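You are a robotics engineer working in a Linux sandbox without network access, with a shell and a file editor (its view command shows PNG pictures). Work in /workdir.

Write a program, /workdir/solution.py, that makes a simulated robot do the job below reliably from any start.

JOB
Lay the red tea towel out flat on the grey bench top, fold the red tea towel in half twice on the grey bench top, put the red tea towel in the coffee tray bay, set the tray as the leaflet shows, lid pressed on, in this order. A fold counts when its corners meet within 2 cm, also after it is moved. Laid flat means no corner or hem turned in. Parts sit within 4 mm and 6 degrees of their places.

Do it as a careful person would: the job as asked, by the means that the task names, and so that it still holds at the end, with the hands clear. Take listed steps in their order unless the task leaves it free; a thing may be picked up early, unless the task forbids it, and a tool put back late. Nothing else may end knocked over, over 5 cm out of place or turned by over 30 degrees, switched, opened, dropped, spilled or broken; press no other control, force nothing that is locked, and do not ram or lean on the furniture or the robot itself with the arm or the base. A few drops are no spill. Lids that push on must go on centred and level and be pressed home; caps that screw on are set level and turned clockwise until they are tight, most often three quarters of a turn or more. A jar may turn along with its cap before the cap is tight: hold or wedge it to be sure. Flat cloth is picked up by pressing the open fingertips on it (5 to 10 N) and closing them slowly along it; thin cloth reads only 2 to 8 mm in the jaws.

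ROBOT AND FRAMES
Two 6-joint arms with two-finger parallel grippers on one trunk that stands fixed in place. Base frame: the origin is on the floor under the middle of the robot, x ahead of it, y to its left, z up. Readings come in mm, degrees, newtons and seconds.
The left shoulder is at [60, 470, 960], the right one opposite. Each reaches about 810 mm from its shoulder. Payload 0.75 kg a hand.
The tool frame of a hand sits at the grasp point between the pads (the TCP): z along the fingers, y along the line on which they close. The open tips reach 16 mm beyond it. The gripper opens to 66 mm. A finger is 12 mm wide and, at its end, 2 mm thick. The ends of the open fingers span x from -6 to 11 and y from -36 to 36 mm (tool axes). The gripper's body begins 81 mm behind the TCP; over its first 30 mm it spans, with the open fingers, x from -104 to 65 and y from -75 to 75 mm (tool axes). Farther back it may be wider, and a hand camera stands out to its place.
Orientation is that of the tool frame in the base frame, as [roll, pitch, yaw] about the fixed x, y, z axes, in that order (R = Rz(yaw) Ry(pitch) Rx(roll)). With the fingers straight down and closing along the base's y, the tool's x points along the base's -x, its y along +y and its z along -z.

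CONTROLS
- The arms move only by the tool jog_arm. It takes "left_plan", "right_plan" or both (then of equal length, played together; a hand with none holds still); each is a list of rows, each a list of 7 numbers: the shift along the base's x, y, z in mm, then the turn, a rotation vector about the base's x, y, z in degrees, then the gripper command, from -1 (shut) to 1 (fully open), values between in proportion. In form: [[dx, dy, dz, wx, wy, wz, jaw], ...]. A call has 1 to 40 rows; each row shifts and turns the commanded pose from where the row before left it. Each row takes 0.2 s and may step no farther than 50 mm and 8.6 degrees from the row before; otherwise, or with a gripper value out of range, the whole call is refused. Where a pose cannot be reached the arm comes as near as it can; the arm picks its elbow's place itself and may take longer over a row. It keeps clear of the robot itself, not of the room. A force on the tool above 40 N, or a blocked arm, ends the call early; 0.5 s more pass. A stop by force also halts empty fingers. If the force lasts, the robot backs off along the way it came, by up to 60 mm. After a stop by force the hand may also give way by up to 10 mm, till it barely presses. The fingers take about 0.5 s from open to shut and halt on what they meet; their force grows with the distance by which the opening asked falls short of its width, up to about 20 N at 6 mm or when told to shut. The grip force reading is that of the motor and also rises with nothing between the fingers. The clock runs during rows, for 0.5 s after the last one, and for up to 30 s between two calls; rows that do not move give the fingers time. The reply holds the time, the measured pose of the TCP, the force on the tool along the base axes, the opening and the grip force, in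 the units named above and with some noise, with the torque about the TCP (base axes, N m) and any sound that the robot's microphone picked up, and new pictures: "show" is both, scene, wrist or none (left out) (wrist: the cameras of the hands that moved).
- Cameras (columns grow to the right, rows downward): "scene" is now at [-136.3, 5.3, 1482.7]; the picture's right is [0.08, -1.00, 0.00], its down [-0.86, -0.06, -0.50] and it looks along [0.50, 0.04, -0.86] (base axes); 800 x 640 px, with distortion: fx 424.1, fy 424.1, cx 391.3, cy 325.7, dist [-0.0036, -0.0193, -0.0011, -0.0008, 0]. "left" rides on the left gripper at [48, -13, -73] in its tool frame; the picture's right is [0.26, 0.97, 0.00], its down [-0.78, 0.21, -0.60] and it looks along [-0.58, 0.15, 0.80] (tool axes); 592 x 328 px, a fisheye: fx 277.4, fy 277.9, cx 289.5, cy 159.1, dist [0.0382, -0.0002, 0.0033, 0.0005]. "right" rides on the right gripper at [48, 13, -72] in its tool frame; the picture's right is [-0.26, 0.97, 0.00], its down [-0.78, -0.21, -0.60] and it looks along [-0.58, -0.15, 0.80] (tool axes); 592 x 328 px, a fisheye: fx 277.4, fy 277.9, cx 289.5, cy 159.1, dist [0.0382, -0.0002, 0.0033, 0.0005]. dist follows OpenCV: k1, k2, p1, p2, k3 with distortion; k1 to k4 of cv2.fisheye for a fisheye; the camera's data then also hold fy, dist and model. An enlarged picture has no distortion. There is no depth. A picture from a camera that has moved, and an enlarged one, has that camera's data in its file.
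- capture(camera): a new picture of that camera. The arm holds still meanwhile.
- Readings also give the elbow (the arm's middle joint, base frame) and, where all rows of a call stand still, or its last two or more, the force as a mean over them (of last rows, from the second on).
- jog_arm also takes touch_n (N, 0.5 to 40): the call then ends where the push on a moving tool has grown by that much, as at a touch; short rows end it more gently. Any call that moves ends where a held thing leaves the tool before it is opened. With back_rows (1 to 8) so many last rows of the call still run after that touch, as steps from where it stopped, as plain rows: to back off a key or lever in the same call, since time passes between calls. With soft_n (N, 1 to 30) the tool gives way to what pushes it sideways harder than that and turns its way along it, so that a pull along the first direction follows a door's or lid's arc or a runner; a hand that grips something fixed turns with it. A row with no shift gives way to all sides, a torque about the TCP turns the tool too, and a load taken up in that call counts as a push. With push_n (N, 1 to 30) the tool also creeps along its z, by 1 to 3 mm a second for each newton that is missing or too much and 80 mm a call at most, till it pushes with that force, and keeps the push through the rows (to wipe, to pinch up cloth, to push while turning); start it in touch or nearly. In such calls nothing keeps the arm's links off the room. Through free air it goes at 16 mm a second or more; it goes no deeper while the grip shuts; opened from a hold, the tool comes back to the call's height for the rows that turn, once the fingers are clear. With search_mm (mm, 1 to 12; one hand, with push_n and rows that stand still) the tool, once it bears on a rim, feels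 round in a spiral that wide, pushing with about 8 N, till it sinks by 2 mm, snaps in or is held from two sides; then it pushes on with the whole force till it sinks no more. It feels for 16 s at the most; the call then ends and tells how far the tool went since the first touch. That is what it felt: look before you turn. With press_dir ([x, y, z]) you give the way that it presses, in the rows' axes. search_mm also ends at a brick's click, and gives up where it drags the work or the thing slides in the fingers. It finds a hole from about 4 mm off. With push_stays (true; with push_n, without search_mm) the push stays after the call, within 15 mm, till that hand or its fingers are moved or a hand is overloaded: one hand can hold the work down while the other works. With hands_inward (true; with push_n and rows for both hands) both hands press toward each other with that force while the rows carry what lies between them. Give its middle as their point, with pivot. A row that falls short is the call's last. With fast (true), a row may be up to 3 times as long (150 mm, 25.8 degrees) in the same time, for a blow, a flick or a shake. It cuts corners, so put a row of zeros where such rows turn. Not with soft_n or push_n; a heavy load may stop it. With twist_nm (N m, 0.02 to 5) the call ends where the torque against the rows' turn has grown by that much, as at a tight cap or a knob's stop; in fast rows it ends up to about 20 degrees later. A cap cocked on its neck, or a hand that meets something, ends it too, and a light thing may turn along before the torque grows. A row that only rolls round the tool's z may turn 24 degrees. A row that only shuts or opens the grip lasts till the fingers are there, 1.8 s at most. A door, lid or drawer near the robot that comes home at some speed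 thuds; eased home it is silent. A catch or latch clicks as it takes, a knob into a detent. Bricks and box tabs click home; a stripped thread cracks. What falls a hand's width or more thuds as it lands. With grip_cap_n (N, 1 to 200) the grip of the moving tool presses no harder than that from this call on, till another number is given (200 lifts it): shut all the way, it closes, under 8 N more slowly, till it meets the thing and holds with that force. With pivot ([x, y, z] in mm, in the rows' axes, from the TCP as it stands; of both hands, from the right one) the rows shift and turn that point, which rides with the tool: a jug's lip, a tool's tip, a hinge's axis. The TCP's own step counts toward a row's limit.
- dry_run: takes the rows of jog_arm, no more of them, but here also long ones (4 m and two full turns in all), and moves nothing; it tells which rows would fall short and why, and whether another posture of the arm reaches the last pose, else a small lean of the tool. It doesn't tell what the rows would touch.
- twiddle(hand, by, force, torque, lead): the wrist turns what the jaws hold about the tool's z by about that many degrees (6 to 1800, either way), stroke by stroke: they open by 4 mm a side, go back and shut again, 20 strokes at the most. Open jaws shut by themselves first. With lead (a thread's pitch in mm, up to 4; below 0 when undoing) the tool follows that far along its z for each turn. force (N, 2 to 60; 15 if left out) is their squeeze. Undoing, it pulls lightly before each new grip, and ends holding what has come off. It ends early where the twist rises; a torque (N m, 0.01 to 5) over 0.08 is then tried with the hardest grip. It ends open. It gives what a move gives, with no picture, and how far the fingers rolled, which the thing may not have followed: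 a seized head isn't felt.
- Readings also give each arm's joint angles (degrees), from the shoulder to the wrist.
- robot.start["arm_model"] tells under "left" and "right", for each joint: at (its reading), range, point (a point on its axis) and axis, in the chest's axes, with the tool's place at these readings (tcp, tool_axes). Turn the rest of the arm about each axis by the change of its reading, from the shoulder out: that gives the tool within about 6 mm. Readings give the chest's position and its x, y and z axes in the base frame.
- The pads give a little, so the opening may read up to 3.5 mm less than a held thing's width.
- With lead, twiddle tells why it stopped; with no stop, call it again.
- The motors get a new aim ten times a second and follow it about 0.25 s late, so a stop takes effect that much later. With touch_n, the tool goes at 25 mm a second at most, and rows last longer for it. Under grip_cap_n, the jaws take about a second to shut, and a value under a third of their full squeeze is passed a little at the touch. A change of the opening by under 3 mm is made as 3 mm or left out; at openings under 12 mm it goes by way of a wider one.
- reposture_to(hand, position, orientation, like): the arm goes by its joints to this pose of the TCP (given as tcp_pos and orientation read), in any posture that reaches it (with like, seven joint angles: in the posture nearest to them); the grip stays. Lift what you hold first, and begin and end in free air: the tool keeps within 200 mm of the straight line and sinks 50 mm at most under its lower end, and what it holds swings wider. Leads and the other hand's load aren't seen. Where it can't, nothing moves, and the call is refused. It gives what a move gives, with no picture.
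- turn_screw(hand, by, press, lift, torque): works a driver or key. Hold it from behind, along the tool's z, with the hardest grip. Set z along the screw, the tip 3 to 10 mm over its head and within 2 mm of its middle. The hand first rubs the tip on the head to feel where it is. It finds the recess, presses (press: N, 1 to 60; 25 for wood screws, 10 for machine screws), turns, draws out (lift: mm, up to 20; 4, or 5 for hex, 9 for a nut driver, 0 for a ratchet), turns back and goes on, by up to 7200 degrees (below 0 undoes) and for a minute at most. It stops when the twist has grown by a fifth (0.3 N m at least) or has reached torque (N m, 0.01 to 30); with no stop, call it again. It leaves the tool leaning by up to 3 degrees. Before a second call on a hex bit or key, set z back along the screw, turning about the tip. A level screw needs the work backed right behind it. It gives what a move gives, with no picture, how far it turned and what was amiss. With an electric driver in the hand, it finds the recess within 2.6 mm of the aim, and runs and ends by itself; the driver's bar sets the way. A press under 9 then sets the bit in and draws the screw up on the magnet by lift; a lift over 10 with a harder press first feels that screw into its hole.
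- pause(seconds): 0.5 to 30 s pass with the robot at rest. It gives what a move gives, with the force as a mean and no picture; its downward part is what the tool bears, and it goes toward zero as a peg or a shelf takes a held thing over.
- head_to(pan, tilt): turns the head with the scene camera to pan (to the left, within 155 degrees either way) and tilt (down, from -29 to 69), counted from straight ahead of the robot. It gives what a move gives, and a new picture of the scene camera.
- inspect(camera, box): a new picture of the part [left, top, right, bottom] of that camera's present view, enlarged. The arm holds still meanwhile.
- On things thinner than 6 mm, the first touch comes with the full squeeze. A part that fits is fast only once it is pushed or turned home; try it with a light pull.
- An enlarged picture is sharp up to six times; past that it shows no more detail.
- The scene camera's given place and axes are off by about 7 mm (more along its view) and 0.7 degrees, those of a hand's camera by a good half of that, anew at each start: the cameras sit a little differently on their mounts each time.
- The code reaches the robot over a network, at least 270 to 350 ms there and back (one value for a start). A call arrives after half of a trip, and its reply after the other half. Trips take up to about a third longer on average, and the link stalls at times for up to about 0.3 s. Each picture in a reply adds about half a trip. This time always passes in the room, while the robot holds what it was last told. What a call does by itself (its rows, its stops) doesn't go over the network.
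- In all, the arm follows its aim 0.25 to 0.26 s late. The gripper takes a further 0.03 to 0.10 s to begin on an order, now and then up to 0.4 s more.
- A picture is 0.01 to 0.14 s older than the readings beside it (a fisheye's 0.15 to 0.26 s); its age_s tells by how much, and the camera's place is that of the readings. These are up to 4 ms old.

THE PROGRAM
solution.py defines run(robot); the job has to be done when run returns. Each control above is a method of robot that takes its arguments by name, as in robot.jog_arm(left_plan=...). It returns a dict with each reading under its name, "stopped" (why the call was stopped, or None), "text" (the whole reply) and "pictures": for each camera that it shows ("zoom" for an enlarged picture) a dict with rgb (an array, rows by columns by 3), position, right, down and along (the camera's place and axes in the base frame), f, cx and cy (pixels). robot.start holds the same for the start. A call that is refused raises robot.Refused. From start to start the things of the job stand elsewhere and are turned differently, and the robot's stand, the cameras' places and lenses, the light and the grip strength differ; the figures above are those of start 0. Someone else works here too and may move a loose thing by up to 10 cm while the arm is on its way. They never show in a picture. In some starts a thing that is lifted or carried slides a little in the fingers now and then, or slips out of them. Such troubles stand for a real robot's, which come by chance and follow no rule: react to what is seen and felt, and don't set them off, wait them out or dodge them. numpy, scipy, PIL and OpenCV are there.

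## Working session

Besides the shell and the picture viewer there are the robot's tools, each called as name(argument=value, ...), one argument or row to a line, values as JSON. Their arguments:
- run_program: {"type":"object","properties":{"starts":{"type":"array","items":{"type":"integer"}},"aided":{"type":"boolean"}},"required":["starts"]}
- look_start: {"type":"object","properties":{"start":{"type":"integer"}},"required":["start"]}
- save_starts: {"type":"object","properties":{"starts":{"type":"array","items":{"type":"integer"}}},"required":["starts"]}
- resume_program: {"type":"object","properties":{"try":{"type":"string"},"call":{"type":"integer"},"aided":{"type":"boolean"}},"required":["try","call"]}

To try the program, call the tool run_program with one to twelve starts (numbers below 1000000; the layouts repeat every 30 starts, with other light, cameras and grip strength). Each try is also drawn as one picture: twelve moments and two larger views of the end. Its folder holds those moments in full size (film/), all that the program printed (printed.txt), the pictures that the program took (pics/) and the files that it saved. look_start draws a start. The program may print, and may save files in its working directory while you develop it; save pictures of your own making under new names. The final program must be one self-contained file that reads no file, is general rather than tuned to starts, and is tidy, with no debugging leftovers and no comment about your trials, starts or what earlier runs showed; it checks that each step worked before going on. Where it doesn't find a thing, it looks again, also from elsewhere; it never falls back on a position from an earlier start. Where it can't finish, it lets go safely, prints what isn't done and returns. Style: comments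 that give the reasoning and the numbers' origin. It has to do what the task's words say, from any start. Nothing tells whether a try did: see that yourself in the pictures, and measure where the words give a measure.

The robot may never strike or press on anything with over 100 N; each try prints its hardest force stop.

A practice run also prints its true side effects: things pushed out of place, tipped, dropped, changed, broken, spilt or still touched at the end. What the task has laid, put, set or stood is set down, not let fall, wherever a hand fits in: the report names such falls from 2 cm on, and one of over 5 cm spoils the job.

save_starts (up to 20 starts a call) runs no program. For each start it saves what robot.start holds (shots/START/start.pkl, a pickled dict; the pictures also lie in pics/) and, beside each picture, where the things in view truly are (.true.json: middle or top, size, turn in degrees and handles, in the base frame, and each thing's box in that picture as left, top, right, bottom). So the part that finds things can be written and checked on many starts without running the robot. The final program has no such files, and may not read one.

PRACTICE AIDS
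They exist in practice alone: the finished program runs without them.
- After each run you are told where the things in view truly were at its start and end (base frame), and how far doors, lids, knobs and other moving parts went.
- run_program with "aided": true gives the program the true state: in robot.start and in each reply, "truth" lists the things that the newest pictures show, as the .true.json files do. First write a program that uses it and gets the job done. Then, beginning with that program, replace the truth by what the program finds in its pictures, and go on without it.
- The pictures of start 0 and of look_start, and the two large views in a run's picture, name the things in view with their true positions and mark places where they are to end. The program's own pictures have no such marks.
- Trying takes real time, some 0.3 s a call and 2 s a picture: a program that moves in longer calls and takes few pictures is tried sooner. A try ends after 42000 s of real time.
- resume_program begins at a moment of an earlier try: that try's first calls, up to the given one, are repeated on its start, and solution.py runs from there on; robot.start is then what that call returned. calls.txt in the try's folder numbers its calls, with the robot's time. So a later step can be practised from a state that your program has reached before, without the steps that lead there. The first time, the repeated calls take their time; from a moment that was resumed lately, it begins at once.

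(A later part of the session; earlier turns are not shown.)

```bash
cd /workdir; cat dev/fold.py; cat dev/dbg.py; cat dev/wrap.py; cat dev/e5.py dev/e1.py dev/e2.py dev/e.py
```

```text
# ---------------------------------------------------------------------------
# Folding
# ---------------------------------------------------------------------------

def far_corners(bot, hems, guess, ahead, width):
    """For each hand the corner on which it is to lay its own, and the heading of that end."""
    end, ahead = find_end(bot.zoom(at_height(guess - 50 * toward(ahead), BENCH), 150 + width / 2.5), guess, ahead, width)
    v = toward(ahead + 90)
    return {arm: Hem(end + arm.side * width / 2 * v, -arm.side * v, -toward(ahead), hem.along + 1, hem.depth)
            for arm, hem in hems.items()}, ahead


def come_down(bot, pair, corners, ahead, lean, steps, reach=20):
    """Bring each hand toward its corner by steps of (mm short, height), aiming anew by its own camera between them."""
    Rs = {arm: pair.pose(arm, at_height(corner.corner, BENCH + 22), ahead, lean)[1] for arm, corner in corners.items()}
    for k, (short, height) in enumerate(steps):
        if k:
            L('   aim',*[corner.align(arm.look(), reach)[:2] for arm, corner in corners.items()])
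        bot.move({arm: [(at_height(corner.grasp - short * toward(ahead), BENCH + height) - Rs[arm] @ TIPS, Rs[arm])]
                  for arm, corner in corners.items()}, step=9)
        keep(*corners)
    L('   lean',*[(a.R[:,2]@about_z(ahead))[:2]*57.3 for a in corners])


def roll_crease(bot, corners, mapped, ahead, half):
    """Edge each hand forward until its end of the crease has rolled to the middle of the cloth.

    A pinch takes more or less cloth, by 2 cm. The crease tells how much, since it moves on in jumps of 21 mm,
    and for a pinch of the usual depth the last jump comes 37 mm short of the corner."""
    u, limits = toward(ahead), {}
    moving, middle = list(corners), sum(corner.corner for corner in mapped.values()) / 2 - half * u
    while moving:
        view = bot.zoom(at_height(middle, BENCH), 270); o=''
        for arm in list(moving):
            short, below = (corners[arm].grasp - arm.tips) @ u, mapped[arm].to_crease(view); o+=' | %s s%.0f z%.0f B%d'%(arm.name[0],short,arm.tips[2]-740,below)
            if below < limits.setdefault(arm, np.clip(below - 10, half + 5, half + 11)) or short < 26:
                corners[arm].depth += min(short, 60) - 37
                moving.remove(arm)
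        L(_n[0],o,*(['  T',(globals()['corners'](bot)@u).round(),globals()['corners'](bot)[:,2]-740] if 'truth' in bot.now else []))
        if moving and bot.rows({arm: [[*(2 * u), 0, 0, 0, arm.jaw]] * 3 for arm in moving})["stopped"]:
            raise Undone("the fold was hindered")


def first_fold(bot, site, sheet):
    """Turn the near long hem over onto the far one. Lifting it also draws the far one within reach."""
    flat_piece = Piece(sheet, 0)
    ahead, u = flat_piece.ahead, flat_piece.u
    pair, hems = take_near_hem(bot, sheet); L(_n[0],'HELD 1')
    start = flat(bot.left.tips + bot.right.tips) / 2
    foot = vec(max(285, site.edge + 25), start[1], BENCH)
    pair.go((at_height(start, BENCH + 50), ahead, 0), (foot + 5 * u + 85 * UP, ahead, -10), (foot + 135 * UP, ahead, -21),
            (foot + 20 * u + 122 * UP, ahead, -28), step=12)
    corners, ahead = far_corners(bot, hems, foot + 215 * u, ahead, LENGTH)
    mapped = copy.deepcopy(list(corners.values()))
    pair.go((foot + 65 * u + 100 * UP, ahead, -35), step=12)
    come_down(bot, pair, corners, ahead, -35, [(85, 75), (62, 60)], 35)
    roll_crease(bot, corners, dict(zip(corners, mapped)), ahead, WIDTH / 2)
    come_down(bot, pair, corners, ahead, -35, [(19, 60), (10, 42), (2, 25)]); bot.zoom(at_height(foot+130*u,740),270); pf(bot,'low')
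    let_down(bot, hems)
    return Piece(site.towel(), ahead + 90)


def end_grip(arm, ahead, lean=30):
    """The hands lean apart, 60 degrees between them, to fit side by side at the strip's end."""
    return leaning(down(ahead + 90 * arm.side), -arm.side * toward(ahead + 90), lean)


def end_pinch(arm, corner, ahead):
    """Only a pinch 25 to 28 mm deep turns both layers' hems up alike; deeper, the lower one buckles and falls behind."""
    return Hem(corner, -arm.side * toward(ahead + 90), toward(ahead), 24 if arm.side < 0 else 28, 24)


def end_grips(bot, spot, ahead):
    """The left hand leans away from its own shoulder, and so less where that would straighten its wrist."""
    for lean in range(30, 15, -2):
        R = end_grip(bot.left, ahead, lean)
        if bot.left.joints(at_height(spot, BENCH) - R @ TIPS, R)[4] > 15:
            break
    return {bot.left: R, bot.right: end_grip(bot.right, ahead, 60 - lean)}


def strip_place(bot, site):
    """The near end and the heading with most room for the strip, which has to point between leaflet and tray."""
    leaflet = placed(line((0, -210, 0), (0, 210, 0), 3)[:, :, :].reshape(-1, 3), site.leaflet)
    tray = placed(line((-128, -185, 0), (128, -185, 0), 3).reshape(-1, 3), site.tray)

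    def room(place):
        near, ahead = vec(*place[:2], 0), place[2]
        local = abs((np.vstack([leaflet, tray]) - near - LENGTH / 2 * toward(ahead)) @ about_z(ahead))[:, :2] - (LENGTH / 2, WIDTH / 4)
        gaps = [np.where(local.max(1) > 0, np.hypot(*local.clip(0).T), local.max(1)).min()]
        for arm in (bot.left, bot.right):
            hem, R = end_pinch(arm, near + arm.side * WIDTH / 4 * toward(ahead + 90), ahead), end_grip(arm, ahead)
            tips = at_height(hem.spot, BENCH)
            gaps += [hem.corner[0] - site.edge, 10 + clearance(arm, tips - R @ TIPS, R, FULL_WIDTH, [], site.leaflet),
                     (680 if arm is bot.left else 590) - dist(tips, arm.shoulder)]
        return min(*gaps, 35) - 0.25 * abs(ahead - 30) - 0.05 * dist(near, (345, 0))
    best = max(lattice(range(320, 421, 10), range(-70, 141, 10), range(20, 56, 5)), key=room); L('   place',best,'%.0f'%room(best))
    return vec(*best[:2], 0), best[2]


def slew(bot, site, strip):
    """Turn the strip on the bench until one end points at the robot, where both hands reach it."""
    near, ahead = strip_place(bot, site)
    middle, half = near + LENGTH / 2 * toward(ahead), LENGTH / 2 - 40
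    drag(bot, {arm: [strip.middle + t * (middle - strip.middle)    # drawn apart a little, so that it stays smooth
                     + arm.side * (half + 3 * (t > 0)) * toward(strip.ahead + t * (ahead - strip.ahead)) for t in np.linspace(0, 1, 10)]
               for arm in (bot.left, bot.right)})
    return Piece(site.towel(), ahead)


def second_fold(bot, site, strip):
    """Turn the strip's near end over onto its far one, swinging it round toward straight ahead on the way."""
    arms, was = (bot.left, bot.right), strip.ahead
    hems = {arm: end_pinch(arm, corner.point, was) for arm, corner in zip(arms, strip.spread.quad(was))}
    # The towel's corners are on the right. That hand goes first, as it must stand upright to catch both alike.
    left, right = arms
    Rs = end_grips(bot, hems[left].spot, was)
    pinch(bot, {right: hems[right]}, {right: upright(right, hems[right].spot, toward(was), side=was - 90)}, thick=2)
    right.go(right.tips - 16 * UP - Rs[right] @ TIPS, Rs[right], step=8, twist=4)
    pinch(bot, {left: hems[left]}, Rs, thick=2); L(_n[0],'HELD 2'); pf(bot,'held')
    right.go(right.p + 16 * UP)
    bot.move({arm: [(arm.p + 35 * UP, None)] for arm in arms}, step=14)
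    pair = Pair(bot, dist(bot.left.tips, bot.right.tips), {arm: end_grip(arm, 0) for arm in arms})
    start, ahead = flat(bot.left.tips + bot.right.tips) / 2, max(0, was - 35)
    u, rise = toward(ahead), LENGTH / 2 - 28
    foot = vec(max(280, site.edge + 25), start[1] - P.get('fy',30), BENCH)
    # The crease of doubled cloth stays where the highest lift puts it, so it is laid back and down before going over.
    pair.go((at_height((start + foot) / 2, BENCH + 0.7 * rise), (2 * was + ahead) / 3, -7),
            (foot + (rise + 58) * UP, ahead, -13), (foot - 25 * u + (rise + 12) * UP, ahead, -18),
            (foot - 28 * u + (rise - 22) * UP, ahead, -18), step=14)
    corners, ahead = far_corners(bot, hems, foot + LENGTH / 2 * toward(ahead + 12), ahead + 12, strip.width)
    for corner in corners.values():
        corner.depth -= 6
    end, u = sum(corner.grasp for corner in corners.values()) / 2, toward(ahead)
    pair.go(*[(at_height(end - (5 + short * rise) * u, BENCH + height * rise), ahead, -22)
              for short, height in ((0.85, 0.8), (0.55, 0.55))], step=11)
    come_down(bot, pair, corners, ahead, -22, [(52, 55), (24, 38), (9, 24)]); bot.zoom(at_height(end-80*u,750),170); pf(bot,'low'); L('ahead',ahead,bot.left.tips,bot.right.tips)
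    let_down(bot, arms)
    return Piece(site.towel(), ahead)


def let_down(bot, arms):
    bot.move({arm: [(arm.p, None)] for arm in arms}, width=34)
    bot.call("pause", seconds=0.5)
    bot.move({arm: [(arm.p - 50 * arm.R[:, 2], None)] for arm in arms}, step=12)
    park(bot, *arms)


# ---------------------------------------------------------------------------
# Into the bay
# ---------------------------------------------------------------------------

def carry_pinch(packet):
    """The middle of the open end, deep enough to catch all four layers."""
    return Hem(packet.middle + packet.length / 2 * packet.u + packet.width / 2 * packet.v, -packet.v, -packet.u, packet.width / 2 + 4, 48)


def sight_bay(bot, site):
    """Hold the empty hand over the bay and find where it truly is there."""
    arm, bay = bot.left, placed(BAY, site.tray)
    sight, R = Sight(arm), down(site.tray[2] + 90)
    arm.move(*travel(arm, at_height(bay + vec(30, 0, 0), 850), R), width=FULL_WIDTH, step=45)
    for _ in range(3):
        v=sight.look(placed(np.concatenate([TRAY_EDGES, TRAY_FOOT]), site.tray), bay).view; dbg(drawn(v,placed(np.concatenate([TRAY_EDGES, TRAY_FOOT]), site.tray)))
        if sight.sure:
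            return sight.offset
    return np.zeros(3)


def put_in_bay(bot, site, packet):
    """Carry the packet by its open end, where the fingers keep the corners together, and draw it down into the bay."""
    arm = bot.left
    for _ in range(3):
        spot = carry_pinch(packet).spot
        shift = vec(min(0, max(440, site.edge + 215) - spot[0]), min(115, site.tray[1] - 290) - spot[1], 0)
        if dist(spot, arm.shoulder) < 560 or np.linalg.norm(shift) < 20:
            break
        drag(bot, {arm: packet.middle + 12 * unit(shift) + np.linspace(np.zeros(3), shift, 10)})
        packet = Piece(site.towel(), packet.ahead); pf(bot,'dragged')
    bay, ahead = placed(BAY, site.tray) - flat(sight_bay(bot, site)), site.tray[2]; L(_n[0],'BAY',bay)
    pinch(bot, {arm: carry_pinch(packet)}, thick=3.5, tries=1); L(_n[0],'HELD 3'); bot.zoom(arm.tips,160); pf(bot,'held')
    start, R = at_height(arm.tips, BENCH), arm.R
    arm.move(*[reaching(arm, start - back * packet.u + z * UP, R) for back, z in ((20, 90), (90, 190), (110, 245))], step=15)
    def over(*offsets):
        return [reaching(arm, bay + x * toward(ahead) + z * UP, down(ahead + 90)) for x, z in offsets]
    arm.move(*over((-150, 240), (-150, 190)), step=25); bot.zoom(bay+80*UP,260); pf(bot,'over')
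    keep(arm)
    arm.move(*over((-80, 160), (0, 105), (40, 50), (50, 26)), step=10); bot.zoom(bay+40*UP,200); pf(bot,'in'); L(_n[0],'IN')
    arm.grip(16)
    bot.call("pause", seconds=0.5)
    arm.move((arm.p + 25 * toward(ahead), None), (arm.p + 25 * toward(ahead) + 60 * UP, None), step=8)
    park(bot, arm); bot.zoom(bay,150); pf(bot,'BAYED')


def bring_tray_back(bot, site):
    """Each hand draws the tray as far as it reaches. It stops 12 mm short, for the finger between it and the board."""
    for _ in range(5):
        site.see_tray()
        if dist(site.tray, site.home) < 30:
            return
        arm = bot.left if site.tray[1] > 230 else bot.right
        site.pull_tray(arm, -1, 185 if arm is bot.left else site.home[1] + 12)
        park(bot, arm)
    raise Undone("the tray would not slide back")
import pickle
np.set_printoptions(precision=1,suppress=True,linewidth=170)
_f=open('log.txt','w'); _n=[0]
def L(*a): print(*a,file=_f,flush=True)
_call=Bot.call
def _c(self,control,**k):
    r=_call(self,control,**k); _n[0]+=1
    if r.get('stopped'): L('   STOP',_n[0],r['stopped'][:100])
    for l in r['text'].split('\n'):
        if 'sound' in l or 'short' in l: L('   ',_n[0],l[:140])
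    for a in ('left','right'):
        q=self.now[a+'_joint angles']; bad=q[5]<0 or abs(q[4])>170
        if bad!=_flip.get(a,False): L('   FLIP',_n[0],a,q); _flip[a]=bad
    return r
_flip={}; P={}
Bot.call=_c
def st(a,tag=''): L(_n[0],tag,a.bot.now['clock'],a.name[0],'p',a.p,'F',a.force,'w',a.width,a.bot.now[a.name+'_grasp_force'])
def towel(b):
    t=[x for x in b.now.get('truth',[]) if x['name']=='red tea towel']
    return t[0] if t else None
def pt(b,tag=''):
    t=towel(b); L(_n[0],tag,'t=%.0f'%b.now['clock'],t and ' '.join('%d,%d,%d'%(c[0],c[1],c[2]-740) for c in t['own_corners'])+' top %d open %.2f'%(t['top_z']-740,t['lies_open']))
def corners(b): return np.array(towel(b)['own_corners'],float) if towel(b) else np.zeros((4,3))
def near(b,p):
    C=corners(b); return flat(C[np.argmin(np.hypot(*(C-p)[:,:2].T))])
def thing(b,n): return [x for x in b.now['truth'] if x['name']==n][0]
def look(b,tag,yc=-30):
    v=b.zoom(vec(430,yc,740),400); s=Spread(v); pt(b,tag)
    L('  area %.0f'%(s.area/1000),[(c.point[:2].astype(int).tolist(),int(c.angle),int(c.blunt)) for c in s.corners]); return s
_k=[0]
def dbg(im): _k[0]+=1; cv2.imwrite('dbg%03d.png'%_k[0],im)
def show(v,item,curves=None):
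    im=v.rgb[...,::-1].copy()
    for c,col in ((curves,(255,0,255)),(item.shape.outline(item.pose[None],v.position),(0,255,0))):
        if c is not None:
            for p in v.pixel(c).reshape(-1,2):
                if abs(p).max()<2000: cv2.circle(im,tuple(int(x) for x in p*16),12,col,-1,cv2.LINE_AA,4)
    _k[0]+=1; cv2.imwrite('dbg%03d_%03d.jpg'%(_k[0],_n[0]),im)
def tr(b,item,goal):
    if 'truth' not in b.now: return
    T=[x for x in b.now['truth'] if x['name'] in('espresso cup','sugar pot','milk flask','sugar pot lid') and (x['name']=='sugar pot lid')==(item.kind=='lid')]; t=[x for x in b.now['truth'] if x['name']=='coffee tray']
    if not T or not t: return
    c=(item.top+item.foot)/2; x=min(T,key=lambda x:dist(x['centre'],c)); rings=placed(RINGS,[*t[0]['centre'][:2],t[0]['yaw']+90]); ring=min(rings,key=lambda r:dist(r,goal.top))
    tt=vec(*x['centre'])-at_height(ring,(goal.top+goal.foot)[2]/2); L('      true',tt,x['foot_top_z'] if item.kind=='lid' and 'foot_top_z' in x else '','tilt',x['tilt'],'%.0f'%item.tilt,'ERR',c-(goal.top+goal.foot)/2-tt)
def drawn(v,curves):
    im=v.rgb[...,::-1].copy()
    for p in np.nan_to_num(v.pixel(curves).reshape(-1,2)):
        if abs(p).max()<2000: cv2.circle(im,tuple(int(x) for x in p*16),12,(255,0,255),-1,cv2.LINE_AA,4)
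    return im
def pf(b,tag='',*_):
    if 'truth' not in b.now: return
    if not towel(b) or tag in('held','down'): b.call('capture',camera='scene')
    t=towel(b)
    if not t: return
    C=corners(b); D=np.linalg.norm(C[:,None]-C,axis=2); o=np.sort(D[np.triu_indices(4,1)])
    y=[x for x in b.now['truth'] if x['name']=='coffee tray bay']; K=np.array(t['corners'])[:,:2]
    L(_n[0],tag,'t=%.0f'%b.now['clock'],' '.join('%d,%d,%d'%(c[0],c[1],c[2]-740) for c in C),'top %d open %.2f'%(t['top_z']-740,t['lies_open']),'GAP',*(o[[0,1,5]].round() if o[5]<100 else o[:2].round()),*(['bay',K.min(0)-y[0]['top'][:2],K.max(0)-y[0]['top'][:2]] if y and tag[:3]=='BAY' else []))
SITES={265.4:([440.4,52.2,.4],[659.6,-27.5,-.1],218,290,87,[422.7,589.3,-6.4],-4),361.8:([489.2,-104.4,-.5],[711,-187.1,-1.7],268,293,0,[482.7,426,-2.9],-4.7),
882.6:([413.8,-43.5,-.6],[632.9,-121.3,-2],236,290,0,[412.9,515,-.3],11.6),408.8:([460,7.6,.7],[699.3,-87.2,-.3],237,290,43,[451.4,569.9,-1.8],4.7),
247.8:([397.1,-154.1,.3],[623.6,-242.8,-1.2],222,284,-21,[425.7,380.8,5.8],2.2),266.9:([447.5,-96.9,-.2],[675.8,-194.1,-2.1],225,290,0,[448.7,450.3,-1.2],10)}
def resumed(b):
    b.call('head_to',pan=8,tilt=47); t=np.array(thing(b,'coffee tray')['centre'][:2])
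    home,leaflet,edge,near,middle,tray,e=min(SITES.values(),key=lambda s:dist(s[5],t))
    s=Site.__new__(Site); s.bot=b; s.home,s.leaflet,s.tray=vec(*home),vec(*leaflet),vec(*tray); s.edge,s.near,s.middle,s.aside=edge,near,middle,home[1]+545
    b.scene_error[2]=e; return s
def crease(view,end,h,width,half):
    u=toward(h); M=sample(view,votes(view),grid(at_height(end-half*u,BENCH+2),u,toward(h+90),60,int(width/2))); n=M.shape[1]
    return np.array([half+60-int(np.argmin(M[:,k].sum(1).cumsum())) for k in (slice(n-45,n-15),slice(15,45))])
def held(a,hem):
    a.look()
    if not towel(a.bot): return
    C=corners(a.bot); C=C[np.linalg.norm(C-a.tips,axis=1)<70]; s=np.sign(a.R[:,1]@hem.inward)
    L('     HOLD',a.name[0],'d%d'%hem.depth,'w %.1f f %.0f'%(a.width,a.bot.now[a.name+'_grasp_force']),*['(%.0f %.0f %.0f)'%tuple((c-a.tips)@a.R*(1,s,-1)) for c in C])
def uv(b,h,tag=''):
    if not towel(b): return
    C=corners(b); z=C[:,2]-740; C=(C-C[np.argmin(z+1e-3*np.arange(4))])@about_z(h); D=np.linalg.norm(C[:,None]-C,axis=2)
    L(_n[0],tag,'UV',*['(%.0f %.0f %.0f)'%(c[0],c[1],k) for c,k in zip(C,z)],'top %d MAX %.0f'%(towel(b)['top_z']-740,D.max()))
_run=run
def run(robot):
    try: _run(robot)
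    except Exception:
        import traceback; L(traceback.format_exc()[-900:])
def run(robot):
    P.update(PARAMS)
    bot=Bot(robot); site=resumed(bot)
    packet=second_fold(bot,site,Piece(site.towel(),38)); uv(bot,packet.ahead,'FOLD2')
def run(robot):
    b=Bot(robot); site=Site(b); holder=None
    for k in range(3):
        try:
            lay_flat(b,site,holder); L('FLAT',_n[0],b.now['clock']); return
        except Undone as e:
            L(_n[0],'UNDONE',e); holder=one_hand(b)
def run(robot):
    b=Bot(robot); site=resumed(b)
    strip=first_fold(b,site,site.towel()); pf(b,'FOLD1')
    strip=slew(b,site,strip); pf(b,'SLEWED')
def run(robot):
    b=Bot(robot); E=Edges(b.scene)
    b.move({a:travel(a,vec(300,700*a.side,1040),down(a.bearing(vec(300,700*a.side,0))+180)) for a in (b.left,b.right)},step=45); b.call('head_to',pan=-5,tilt=50); E=Edges(b.scene)
    q,m=search(E,TRAY_EDGES,lattice(range(330,560,8),range(-250,150,8),(-8,-4,0,4,8)),[5,5,2])
    lf,m2=search(E,LEAFLET_EDGES,lattice(q[0]+np.arange(130,330,8),q[1]+np.arange(-220,60,8),range(-12,13,3)),[5,5,2]); L('tray',q,m,'leaflet',lf,m2)
    set_tray(b,q,lf)
```

```bash
cd /workdir; cat dev/see.py; cat dev/fit.py
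```

```text
# ---------------------------------------------------------------------------
# Seeing the towel
# ---------------------------------------------------------------------------

# The towel's size when it lies flat, measured in the head's picture.
LENGTH, WIDTH = 392.0, 295.0


class Undone(Exception):
    """A step did not come out as it should."""


def red(view):
    """Red cloth: green and blue both far under red and close to each other, unlike wood."""
    r, g, b = np.moveaxis(cv2.GaussianBlur(view.rgb, (0, 0), 0.8).astype(np.float32) + 4, -1, 0)
    mask = (r - g > 0.17 * r) & (np.abs(g - b) < 0.33 * (r - g)) & (r > 35)
    return cv2.morphologyEx(mask.astype(np.uint8), cv2.MORPH_OPEN, np.ones((3, 3), np.uint8))


def votes(view):
    """1 on cloth, -1 on bare bench, 0 where the dark fingers hide which it is."""
    cloth, light = red(view), view.rgb.max(2)
    bare = (light > 0.4 * np.percentile(light, 90)) & (cloth == 0)
    return cloth.astype(np.float32) - cv2.erode(bare.astype(np.uint8), np.ones((3, 3), np.uint8))


def sample(view, image, points):
    uv = view.pixel(points).astype(np.float32)
    return cv2.remap(image, uv[..., 0], uv[..., 1], cv2.INTER_LINEAR)


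def grid(origin, u, v, rows, columns):
    """Points a millimetre apart, so many to either side of an origin along two directions."""
    a, b = np.mgrid[-rows:rows + 1, -columns:columns + 1]
    return origin + a[..., None] * u + b[..., None] * v


def outlines(mask, least=150):
    """Outlines of the patches of a mask, the largest first."""
    found = cv2.findContours(mask, cv2.RETR_EXTERNAL, cv2.CHAIN_APPROX_NONE)[0]
    return [c[:, 0].astype(float) for c in sorted(found, key=cv2.contourArea, reverse=True)
            if cv2.contourArea(c) >= least]


def meet(origins, rays):
    """The point nearest to some rays, and by how much the farthest of them misses it."""
    across = [np.eye(3) - np.outer(d, d) for d in rays]
    point = np.linalg.solve(sum(across), sum(A @ o for A, o in zip(across, origins)))
    return point, max(np.linalg.norm(A @ (point - o)) for A, o in zip(across, origins))


def hanging_outline(view, plumb):
    """The outline of the hanging towel, on the upright plane through `plumb` that faces the camera."""
    facing = unit(flat(plumb - view.position))
    for outline in outlines(red(view)):
        d = view.ray(outline)
        points = view.position + d * ((plumb - view.position) @ facing / np.maximum(d @ facing, 0.05))[:, None]
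        if np.hypot(*(points - plumb)[:, :2].T).min() < 90:
            return points
    raise Undone("the hanging towel is not in sight")


def lowest(points):
    return points[points[:, 2] < points[:, 2].min() + 1].mean(0)


class Corner:
    """A vertex of the towel's outline with the directions of the two edges that leave it."""

    def __init__(self, ring, i):
        self.tip, self.legs, middles = ring[i], [], []
        for way in (1, -1):
            leg = ring[(i + way * np.arange(5, 28)) % len(ring)]
            along = np.linalg.svd(leg - leg.mean(0))[2][0]
            self.legs.append(along * np.sign(along @ (leg[-1] - leg[0])))
            middles.append(leg.mean(0))
        self.angle = float(np.degrees(np.arccos(np.clip(self.legs[0] @ self.legs[1], -1, 1))))
        self.point = meet(middles, self.legs)[0] if 40 < self.angle < 140 else self.tip
        self.blunt = dist(self.point, self.tip)


class Spread:
    """The towel as it lies on the bench: its outline, a point every 2 mm, and the corners of that."""

    def __init__(self, view):
        self.view = view
        patches = [view.on_level(outline, BENCH + 2) for outline in outlines(red(view))]
        patches = [p for p in patches if (abs(np.median(p, 0)[:2] - (480, 100)) < (330, 700)).all()]
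        if not patches:
            raise Undone("the towel is not in sight on the bench")
        outline = ndimage.gaussian_filter1d(patches[0], 1.5, axis=0, mode="wrap")
        run = np.concatenate([[0], np.cumsum(np.linalg.norm(np.diff(outline, axis=0), axis=1))])
        ring = np.column_stack([np.interp(np.arange(0, run[-1], 2), run, outline[:, k]) for k in range(3)])
        area = cv2.contourArea(ring[:, :2].astype(np.float32), oriented=True)
        self.ring, self.area = ring if area > 0 else ring[::-1], abs(area)
        back, on = self.ring - np.roll(self.ring, 12, 0), np.roll(self.ring, -12, 0) - self.ring
        bend = np.degrees(np.arctan2(np.cross(back, on)[:, 2], (back * on).sum(1)))
        sharpest = (bend == ndimage.maximum_filter1d(bend, 25, mode="wrap")) & (bend > 35)
        self.corners = [Corner(self.ring, i) for i in np.flatnonzero(sharpest)]

    def depth(self, point):
        """How far a point lies inside the outline."""
        return cv2.pointPolygonTest(self.ring[:, :2].astype(np.float32), (float(point[0]), float(point[1])), True)

    def quad(self, ahead=0):
        """The corners near left, near right, far left and far right, looking along a heading."""
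        if len(self.corners) < 4:
            raise Undone("the towel does not show four corners")
        return [max(self.corners, key=lambda c: c.point @ toward(ahead + off)) for off in (135, -135, 45, -45)]


class Hem:
    """Where to pinch a hem: `along` mm from its corner, the inner finger `depth` mm onto the cloth."""

    leeway = 2.2

    def __init__(self, corner, leg, other_leg, along=22, depth=24):
        self.corner, self.leg, self.other_leg = flat(corner), unit(flat(leg)), unit(flat(other_leg))
        self.inward = np.cross(UP, self.leg) * np.sign(np.cross(UP, self.leg) @ self.other_leg)
        self.along, self.depth = along, depth
        self.shift = np.zeros(3)    # from where the head saw it to where the hand does

    width = property(lambda self: self.depth + 13)
    spot = property(lambda self: self.corner + self.along * self.leg + (self.depth - self.width / 2) * self.inward)
    grasp = property(lambda self: self.corner + self.along * self.leg + self.depth * self.inward)

    def align(self, view, reach, level=lambda p: BENCH + 2):
        """Move the corner to where a picture shows it; `level` gives the bench's height in that camera's frame."""
        wedge = grid(self.corner, self.leg, self.other_leg, 80, 80)
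        off = grid(np.zeros(2), vec(1, 0), vec(0, 1), 80, 80)
        seen = sample(view, votes(view), wedge + np.multiply.outer(level(wedge), UP))
        gain = seen[::-1, ::-1].cumsum(0).cumsum(1)[::-1, ::-1] - 0.1 * (off * off).sum(-1)
        best = np.unravel_index(np.argmax(np.where(abs(off).max(-1) <= reach, gain, -np.inf)), gain.shape)
        shift = wedge[best] - self.corner
        self.corner, self.shift = wedge[best], self.shift + shift
        return shift

    def to_crease(self, view):
        """How far inward from the corner the cloth ends, as it shows against the bench."""
        band = grid(self.corner + 40 * self.leg + 200 * self.inward + (BENCH + 2) * UP, self.inward, self.leg, 100, 15)
        return 100 + int(np.argmax(sample(view, votes(view), band).sum(1).cumsum()))


class Patch(Hem):
    """Where to pinch with both fingers on the cloth, which needs no aim."""

    leeway = 15

    def __init__(self, spot, closing):
        super().__init__(spot - 17 * closing, np.cross(UP, closing), closing, 0, 47)

    def align(self, view, reach, level=None):
        return np.zeros(3)


def creases(view, points):
    """How plainly an edge runs along the rows of a grid of points, 0 to 1. A hem shows as a thin line even on cloth."""
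    strip = sample(view, np.log(view.rgb.astype(np.float32) + 10), points)
    step = np.linalg.norm(ndimage.gaussian_filter(strip, (2.5, 1, 0), order=(0, 1, 0)), axis=2)
    return np.clip((step / np.median(step) - 2) / 3, 0, 1)


def hem_shows(view, start, way, length):
    """How much of a hem can be followed from a corner, 0 to 1."""
    seen = creases(view, grid(start + length / 2 * way, way, np.cross(UP, way), length // 2, 50))[::4]
    best = -0.3 * abs(np.arange(-50, 51.0))
    for row in seen:
        best = row + np.maximum(best, ndimage.maximum_filter1d(best, 3) - 0.15)
    return best.max() / len(seen)


def find_end(view, guess, ahead, width, reach=70):
    """The middle of a free end of the cloth and the heading in which it points, found by its three edges."""
    seen, half = votes(view), int(width / 2)
    a, b = np.mgrid[-55:56, -half - 10:half + 11]
    outside = np.maximum(a, abs(b) - width / 2)
    template = np.where(abs(outside) < 10, -np.sign(outside), 0).astype(np.float32)

    def match(ahead):
        u, v = toward(ahead), toward(ahead + 90)
        plan = sample(view, seen, grid(at_height(guess, BENCH + 2), u, v, 55 + reach, half + 10 + reach))
        _, score, _, (j, i) = cv2.minMaxLoc(cv2.matchTemplate(plan, template, cv2.TM_CCORR))
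        return score / abs(template).sum(), flat(guess) + (i - reach) * u + (j - reach) * v, ahead
    score, end, ahead = max(map(match, ahead + np.arange(-24, 25)), key=lambda found: found[0]); L('   end %.2f'%score,end[:2],'%.0f'%ahead,'guess off',(end-guess)[:2])
    if score < 0.3:
        raise Undone("the towel's far end does not lie flat")
    return end, ahead


class Piece:
    """The folded towel as the head sees it: the least rectangle round it, lengthwise along about a heading."""

    def __init__(self, spread, ahead):
        def extent(ahead):
            return np.percentile(spread.ring @ about_z(ahead)[:, :2], (3, 97), axis=0)
        self.spread = spread
        self.ahead = min(ahead + np.arange(-40, 40, 0.5), key=lambda ahead: np.ptp(extent(ahead), axis=0).prod())
        self.u, self.v = toward(self.ahead), toward(self.ahead + 90)
        self.length, self.width = np.ptp(extent(self.ahead), axis=0)
        self.middle = extent(self.ahead).mean(0) @ (self.u, self.v); L('   piece',self.middle[:2],'%.0f  %.0f x %.0f fill %.3f'%(self.ahead,self.length,self.width,spread.area/self.length/self.width))
# ---------------------------------------------------------------------------
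# Fitting outlines of known shapes to pictures
# ---------------------------------------------------------------------------

RANDOM = np.random.default_rng(0)


class Edges:
    """The thin colour edges of a picture, sorted into eight directions."""

    def __init__(self, view):
        self.view = view
        image = cv2.GaussianBlur(np.log(view.rgb.astype(np.float32) + 25), (0, 0), 1.1)
        gx, gy = (cv2.Sobel(image, cv2.CV_32F, dx, 1 - dx) / 8 for dx in (1, 0))
        even, odd = (gx * gx - gy * gy).sum(2), 2 * (gx * gy).sum(2)
        strength, normal = (even * even + odd * odd) ** 0.25, np.arctan2(odd, even) / 2
        v, u = np.indices(strength.shape, np.float32)
        beside = [cv2.remap(strength, u + s * np.cos(normal), v + s * np.sin(normal), cv2.INTER_LINEAR) for s in (1, -1)]
        grain = 2 * np.percentile(strength, 40) + 0.002
        weight = (strength >= np.maximum(*beside)) * np.clip((strength - grain) / (strength + 0.015), 0, 1)
        self.layers = [weight * np.clip(1.7 - abs((normal * 8 / np.pi - k) % 8 - 4), 0, 1) for k in range(8)]
        self.blurred = {}

    def support(self, chains, blur, hidden=False):
        """For each set of curves, how well its points lie on edges that run their way, 0 to 1."""
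        if blur not in self.blurred:
            self.blurred[blur] = np.vstack([np.minimum(cv2.GaussianBlur(layer.astype(np.float32), (0, 0), blur) * 2.5 * blur, 1)
                                            for layer in self.layers])
        rows, columns = self.view.rgb.shape[:2]
        uv = self.view.pixel(chains).astype(np.float32)
        way = np.gradient(uv, axis=-2)
        layer = np.round(np.arctan2(way[..., 1], way[..., 0]) * 8 / np.pi) % 8
        inside = (uv > 2).all(-1) & (uv < (columns - 3, rows - 3)).all(-1) & np.logical_not(hidden)
        u, v = (a.reshape(len(a), -1) for a in (uv[..., 0], uv[..., 1] + rows * layer))
        found = cv2.remap(self.blurred[blur], u, v, cv2.INTER_LINEAR)
        return np.where(inside.reshape(found.shape), found, 0.15).mean(1)


def refine(score, guess, spread, blur=4):
    """The parameters that score best near a guess, and their score.

    Each round draws new ones along the steps that paid in the last, on ever less blurred edges."""
    guess, spread = np.asarray(guess, float), np.asarray(spread, float)
    mean, scatter = np.zeros(len(guess)), np.eye(len(guess))
    rounds = [b for b in (8, 4, 2, 2, 1, 1) if b <= blur for _ in range(len(guess))]
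    for i, blur in enumerate(rounds):
        draws = RANDOM.multivariate_normal(mean, scatter, 120 if i else 1000)
        merit = score(guess + draws * spread, blur) - 0.003 * (draws * draws).sum(1)
        steps = draws[np.argsort(-merit)[:15]] - mean
        mean, scatter = mean + steps.mean(0), 0.8 * steps.T @ steps / len(steps) + 0.25 * scatter
    found = guess + mean * spread
    return found, float(score(found[None], 1)[0])


def axis_of(tilt):
    """The direction that leans from the upright by the given degrees toward x and y."""
    angle = np.radians(np.linalg.norm(tilt, axis=-1, keepdims=True)) + 1e-9
    return np.concatenate([np.radians(tilt) * np.sin(angle) / angle, np.cos(angle)], -1)


def tilt_of(axis):
    return unit(axis[:2]) * np.degrees(np.arccos(np.clip(axis[2], -1, 1)))


class Shape:
    """A turned thing, described by (radius, depth below its top) in mm.

    From the side, `circles` show whole, `skirts` by their near half and `sides`, stretches of the profile,
    where the line of sight grazes them. From close above, the circles and the `deep` ones are all that shows."""

    def __init__(self, height, circles, skirts, sides, deep=()):
        self.height, self.circles, self.skirts, self.sides, self.deep = height, circles, skirts, sides, list(deep)
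        self.radius = max(r for r, _ in circles + self.deep)

    def outline(self, poses, eye):
        """Its curves as seen from `eye`, for poses (top x, y, z, tilt toward x, y)."""
        top, axis = poses[:, :3], axis_of(poses[:, 3:])
        above = ((eye - top) * axis).sum(1, keepdims=True)
        facing = eye - top - above * axis
        aside = np.linalg.norm(facing, axis=1, keepdims=True) + 1e-6
        facing = facing / aside
        t = np.linspace(0.05, 0.95, 10)
        if eye[2] < 1200:
            curves = [(r, depth, 2 * np.pi * (t + k) / 3) for r, depth in self.circles + self.deep for k in range(3)]
        else:
            curves = [(r, depth, np.pi * (t + k)) for r, depth in self.circles for k in range(2)]
            curves += [(r, depth, (2 * t - 1) * np.arccos(np.minimum(r / aside, 0.9))) for r, depth in self.skirts]
            for (r0, d0), (r1, d1) in self.sides:
                r, depth = r0 + t * (r1 - r0), d0 + t * (d1 - d0)
                grazing = np.arccos(np.clip((r - (r1 - r0) / (d1 - d0) * (above + depth)) / aside, -1, 1))
                curves += [(r, depth, grazing), (r, depth, -grazing)]
        local = np.stack([np.stack(np.broadcast_arrays(r * np.cos(a), r * np.sin(a), 0 * aside - depth), -1)
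                          for r, depth, a in curves], 1)
        return top[:, None, None] + local @ np.stack([facing, np.cross(axis, facing), axis], 1)[:, None]

    def score(self, edges):
        eye, (outer, _), (inner, _) = edges.view.position, *self.circles

        def merit(poses, blur):
            """Deeper curves get no credit where they pass behind the rim, whose strong edges would draw them."""
            curves, top, axis = self.outline(poses, eye), poses[:, None, None, :3], axis_of(poses[:, None, None, 3:])
            depth, above = ((top - curves) * axis).sum(-1), ((eye - top) * axis).sum(-1)
            crossing = np.linalg.norm(eye + (curves - eye) * (above / (above + depth))[..., None] - top, axis=-1)
            return edges.support(curves, blur, (depth > 5) & (inner - 1.2 < crossing) & (crossing < outer + 1.2))
        return merit


# Profiles measured in enlarged pictures.
CUP = Shape(58, [(26.9, 0.5), (23.9, 0.4)], [(23.7, 57.5)], [((26.9, 1), (23.6, 55))], [(20.7, 54)])
POT = Shape(62, [(25.3, 0.4), (22.5, 0.4)], [(23.9, 61)], [((25.3, 1), (24.3, 59))], [(21.3, 58)])
FLASK = Shape(75, [(18.6, 0.5), (15.7, 0.3)], [(23.1, 73.8)], [((16.6, 16), (24.3, 39)), ((24.3, 39), (23.6, 72))],
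              [(20.5, 71), (24.3, 39)])
LID = Shape(29, [(8.8, 0.3), (26, 16)], [(26.3, 21.2), (9.1, 15), (23.3, 27.8)], [((9.1, 2), (9.1, 15))])


def line(a, b, pieces=1):
    """A straight edge as curves of ten points each."""
    return np.linspace(a, b, 10 * pieces + 2)[1:-1].reshape(pieces, 10, -1)


def box(x0, y0, x1, y1, z, pieces=2):
    corners = vec((x0, y0, z), (x1, y0, z), (x1, y1, z), (x0, y1, z))
    return np.concatenate([line(a, b, pieces) for a, b in zip(corners, np.roll(corners, 1, 0))])


def circle(centre, radius):
    a = np.radians(np.arange(0, 360, 18)).reshape(2, 10)
    return centre + radius * np.stack([np.cos(a), np.sin(a), 0 * a], -1)


def placed(points, poses):
    """Points of a thing that stands on the bench, for poses (x, y, heading)."""
    poses = np.asarray(poses, float)
    x, y, a = (poses[..., k].reshape(poses.shape[:-1] + (1,) * (np.ndim(points) - 1)) for k in range(3))
    c, s, (px, py, pz) = np.cos(np.radians(a)), np.sin(np.radians(a)), np.moveaxis(np.asarray(points, float), -1, 0)
    return np.stack([x + c * px - s * py, y + s * px + c * py, pz + 0 * x], -1)


def peaks(score, poses, apart, count, blur):
    """The best of many poses, no two of them nearer than `apart`."""
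    merit = np.concatenate([score(part, blur) for part in np.array_split(poses, len(poses) // 3000 + 1)])
    found = []
    while len(found) < count and merit.max() > 0:
        found.append(poses[np.argmax(merit)])
        merit[np.hypot(*(poses - found[-1])[:, :2].T) < apart] = 0
    return found


def lattice(*ranges):
    return np.stack(np.meshgrid(*ranges), -1).reshape(-1, len(ranges)).astype(float)
```

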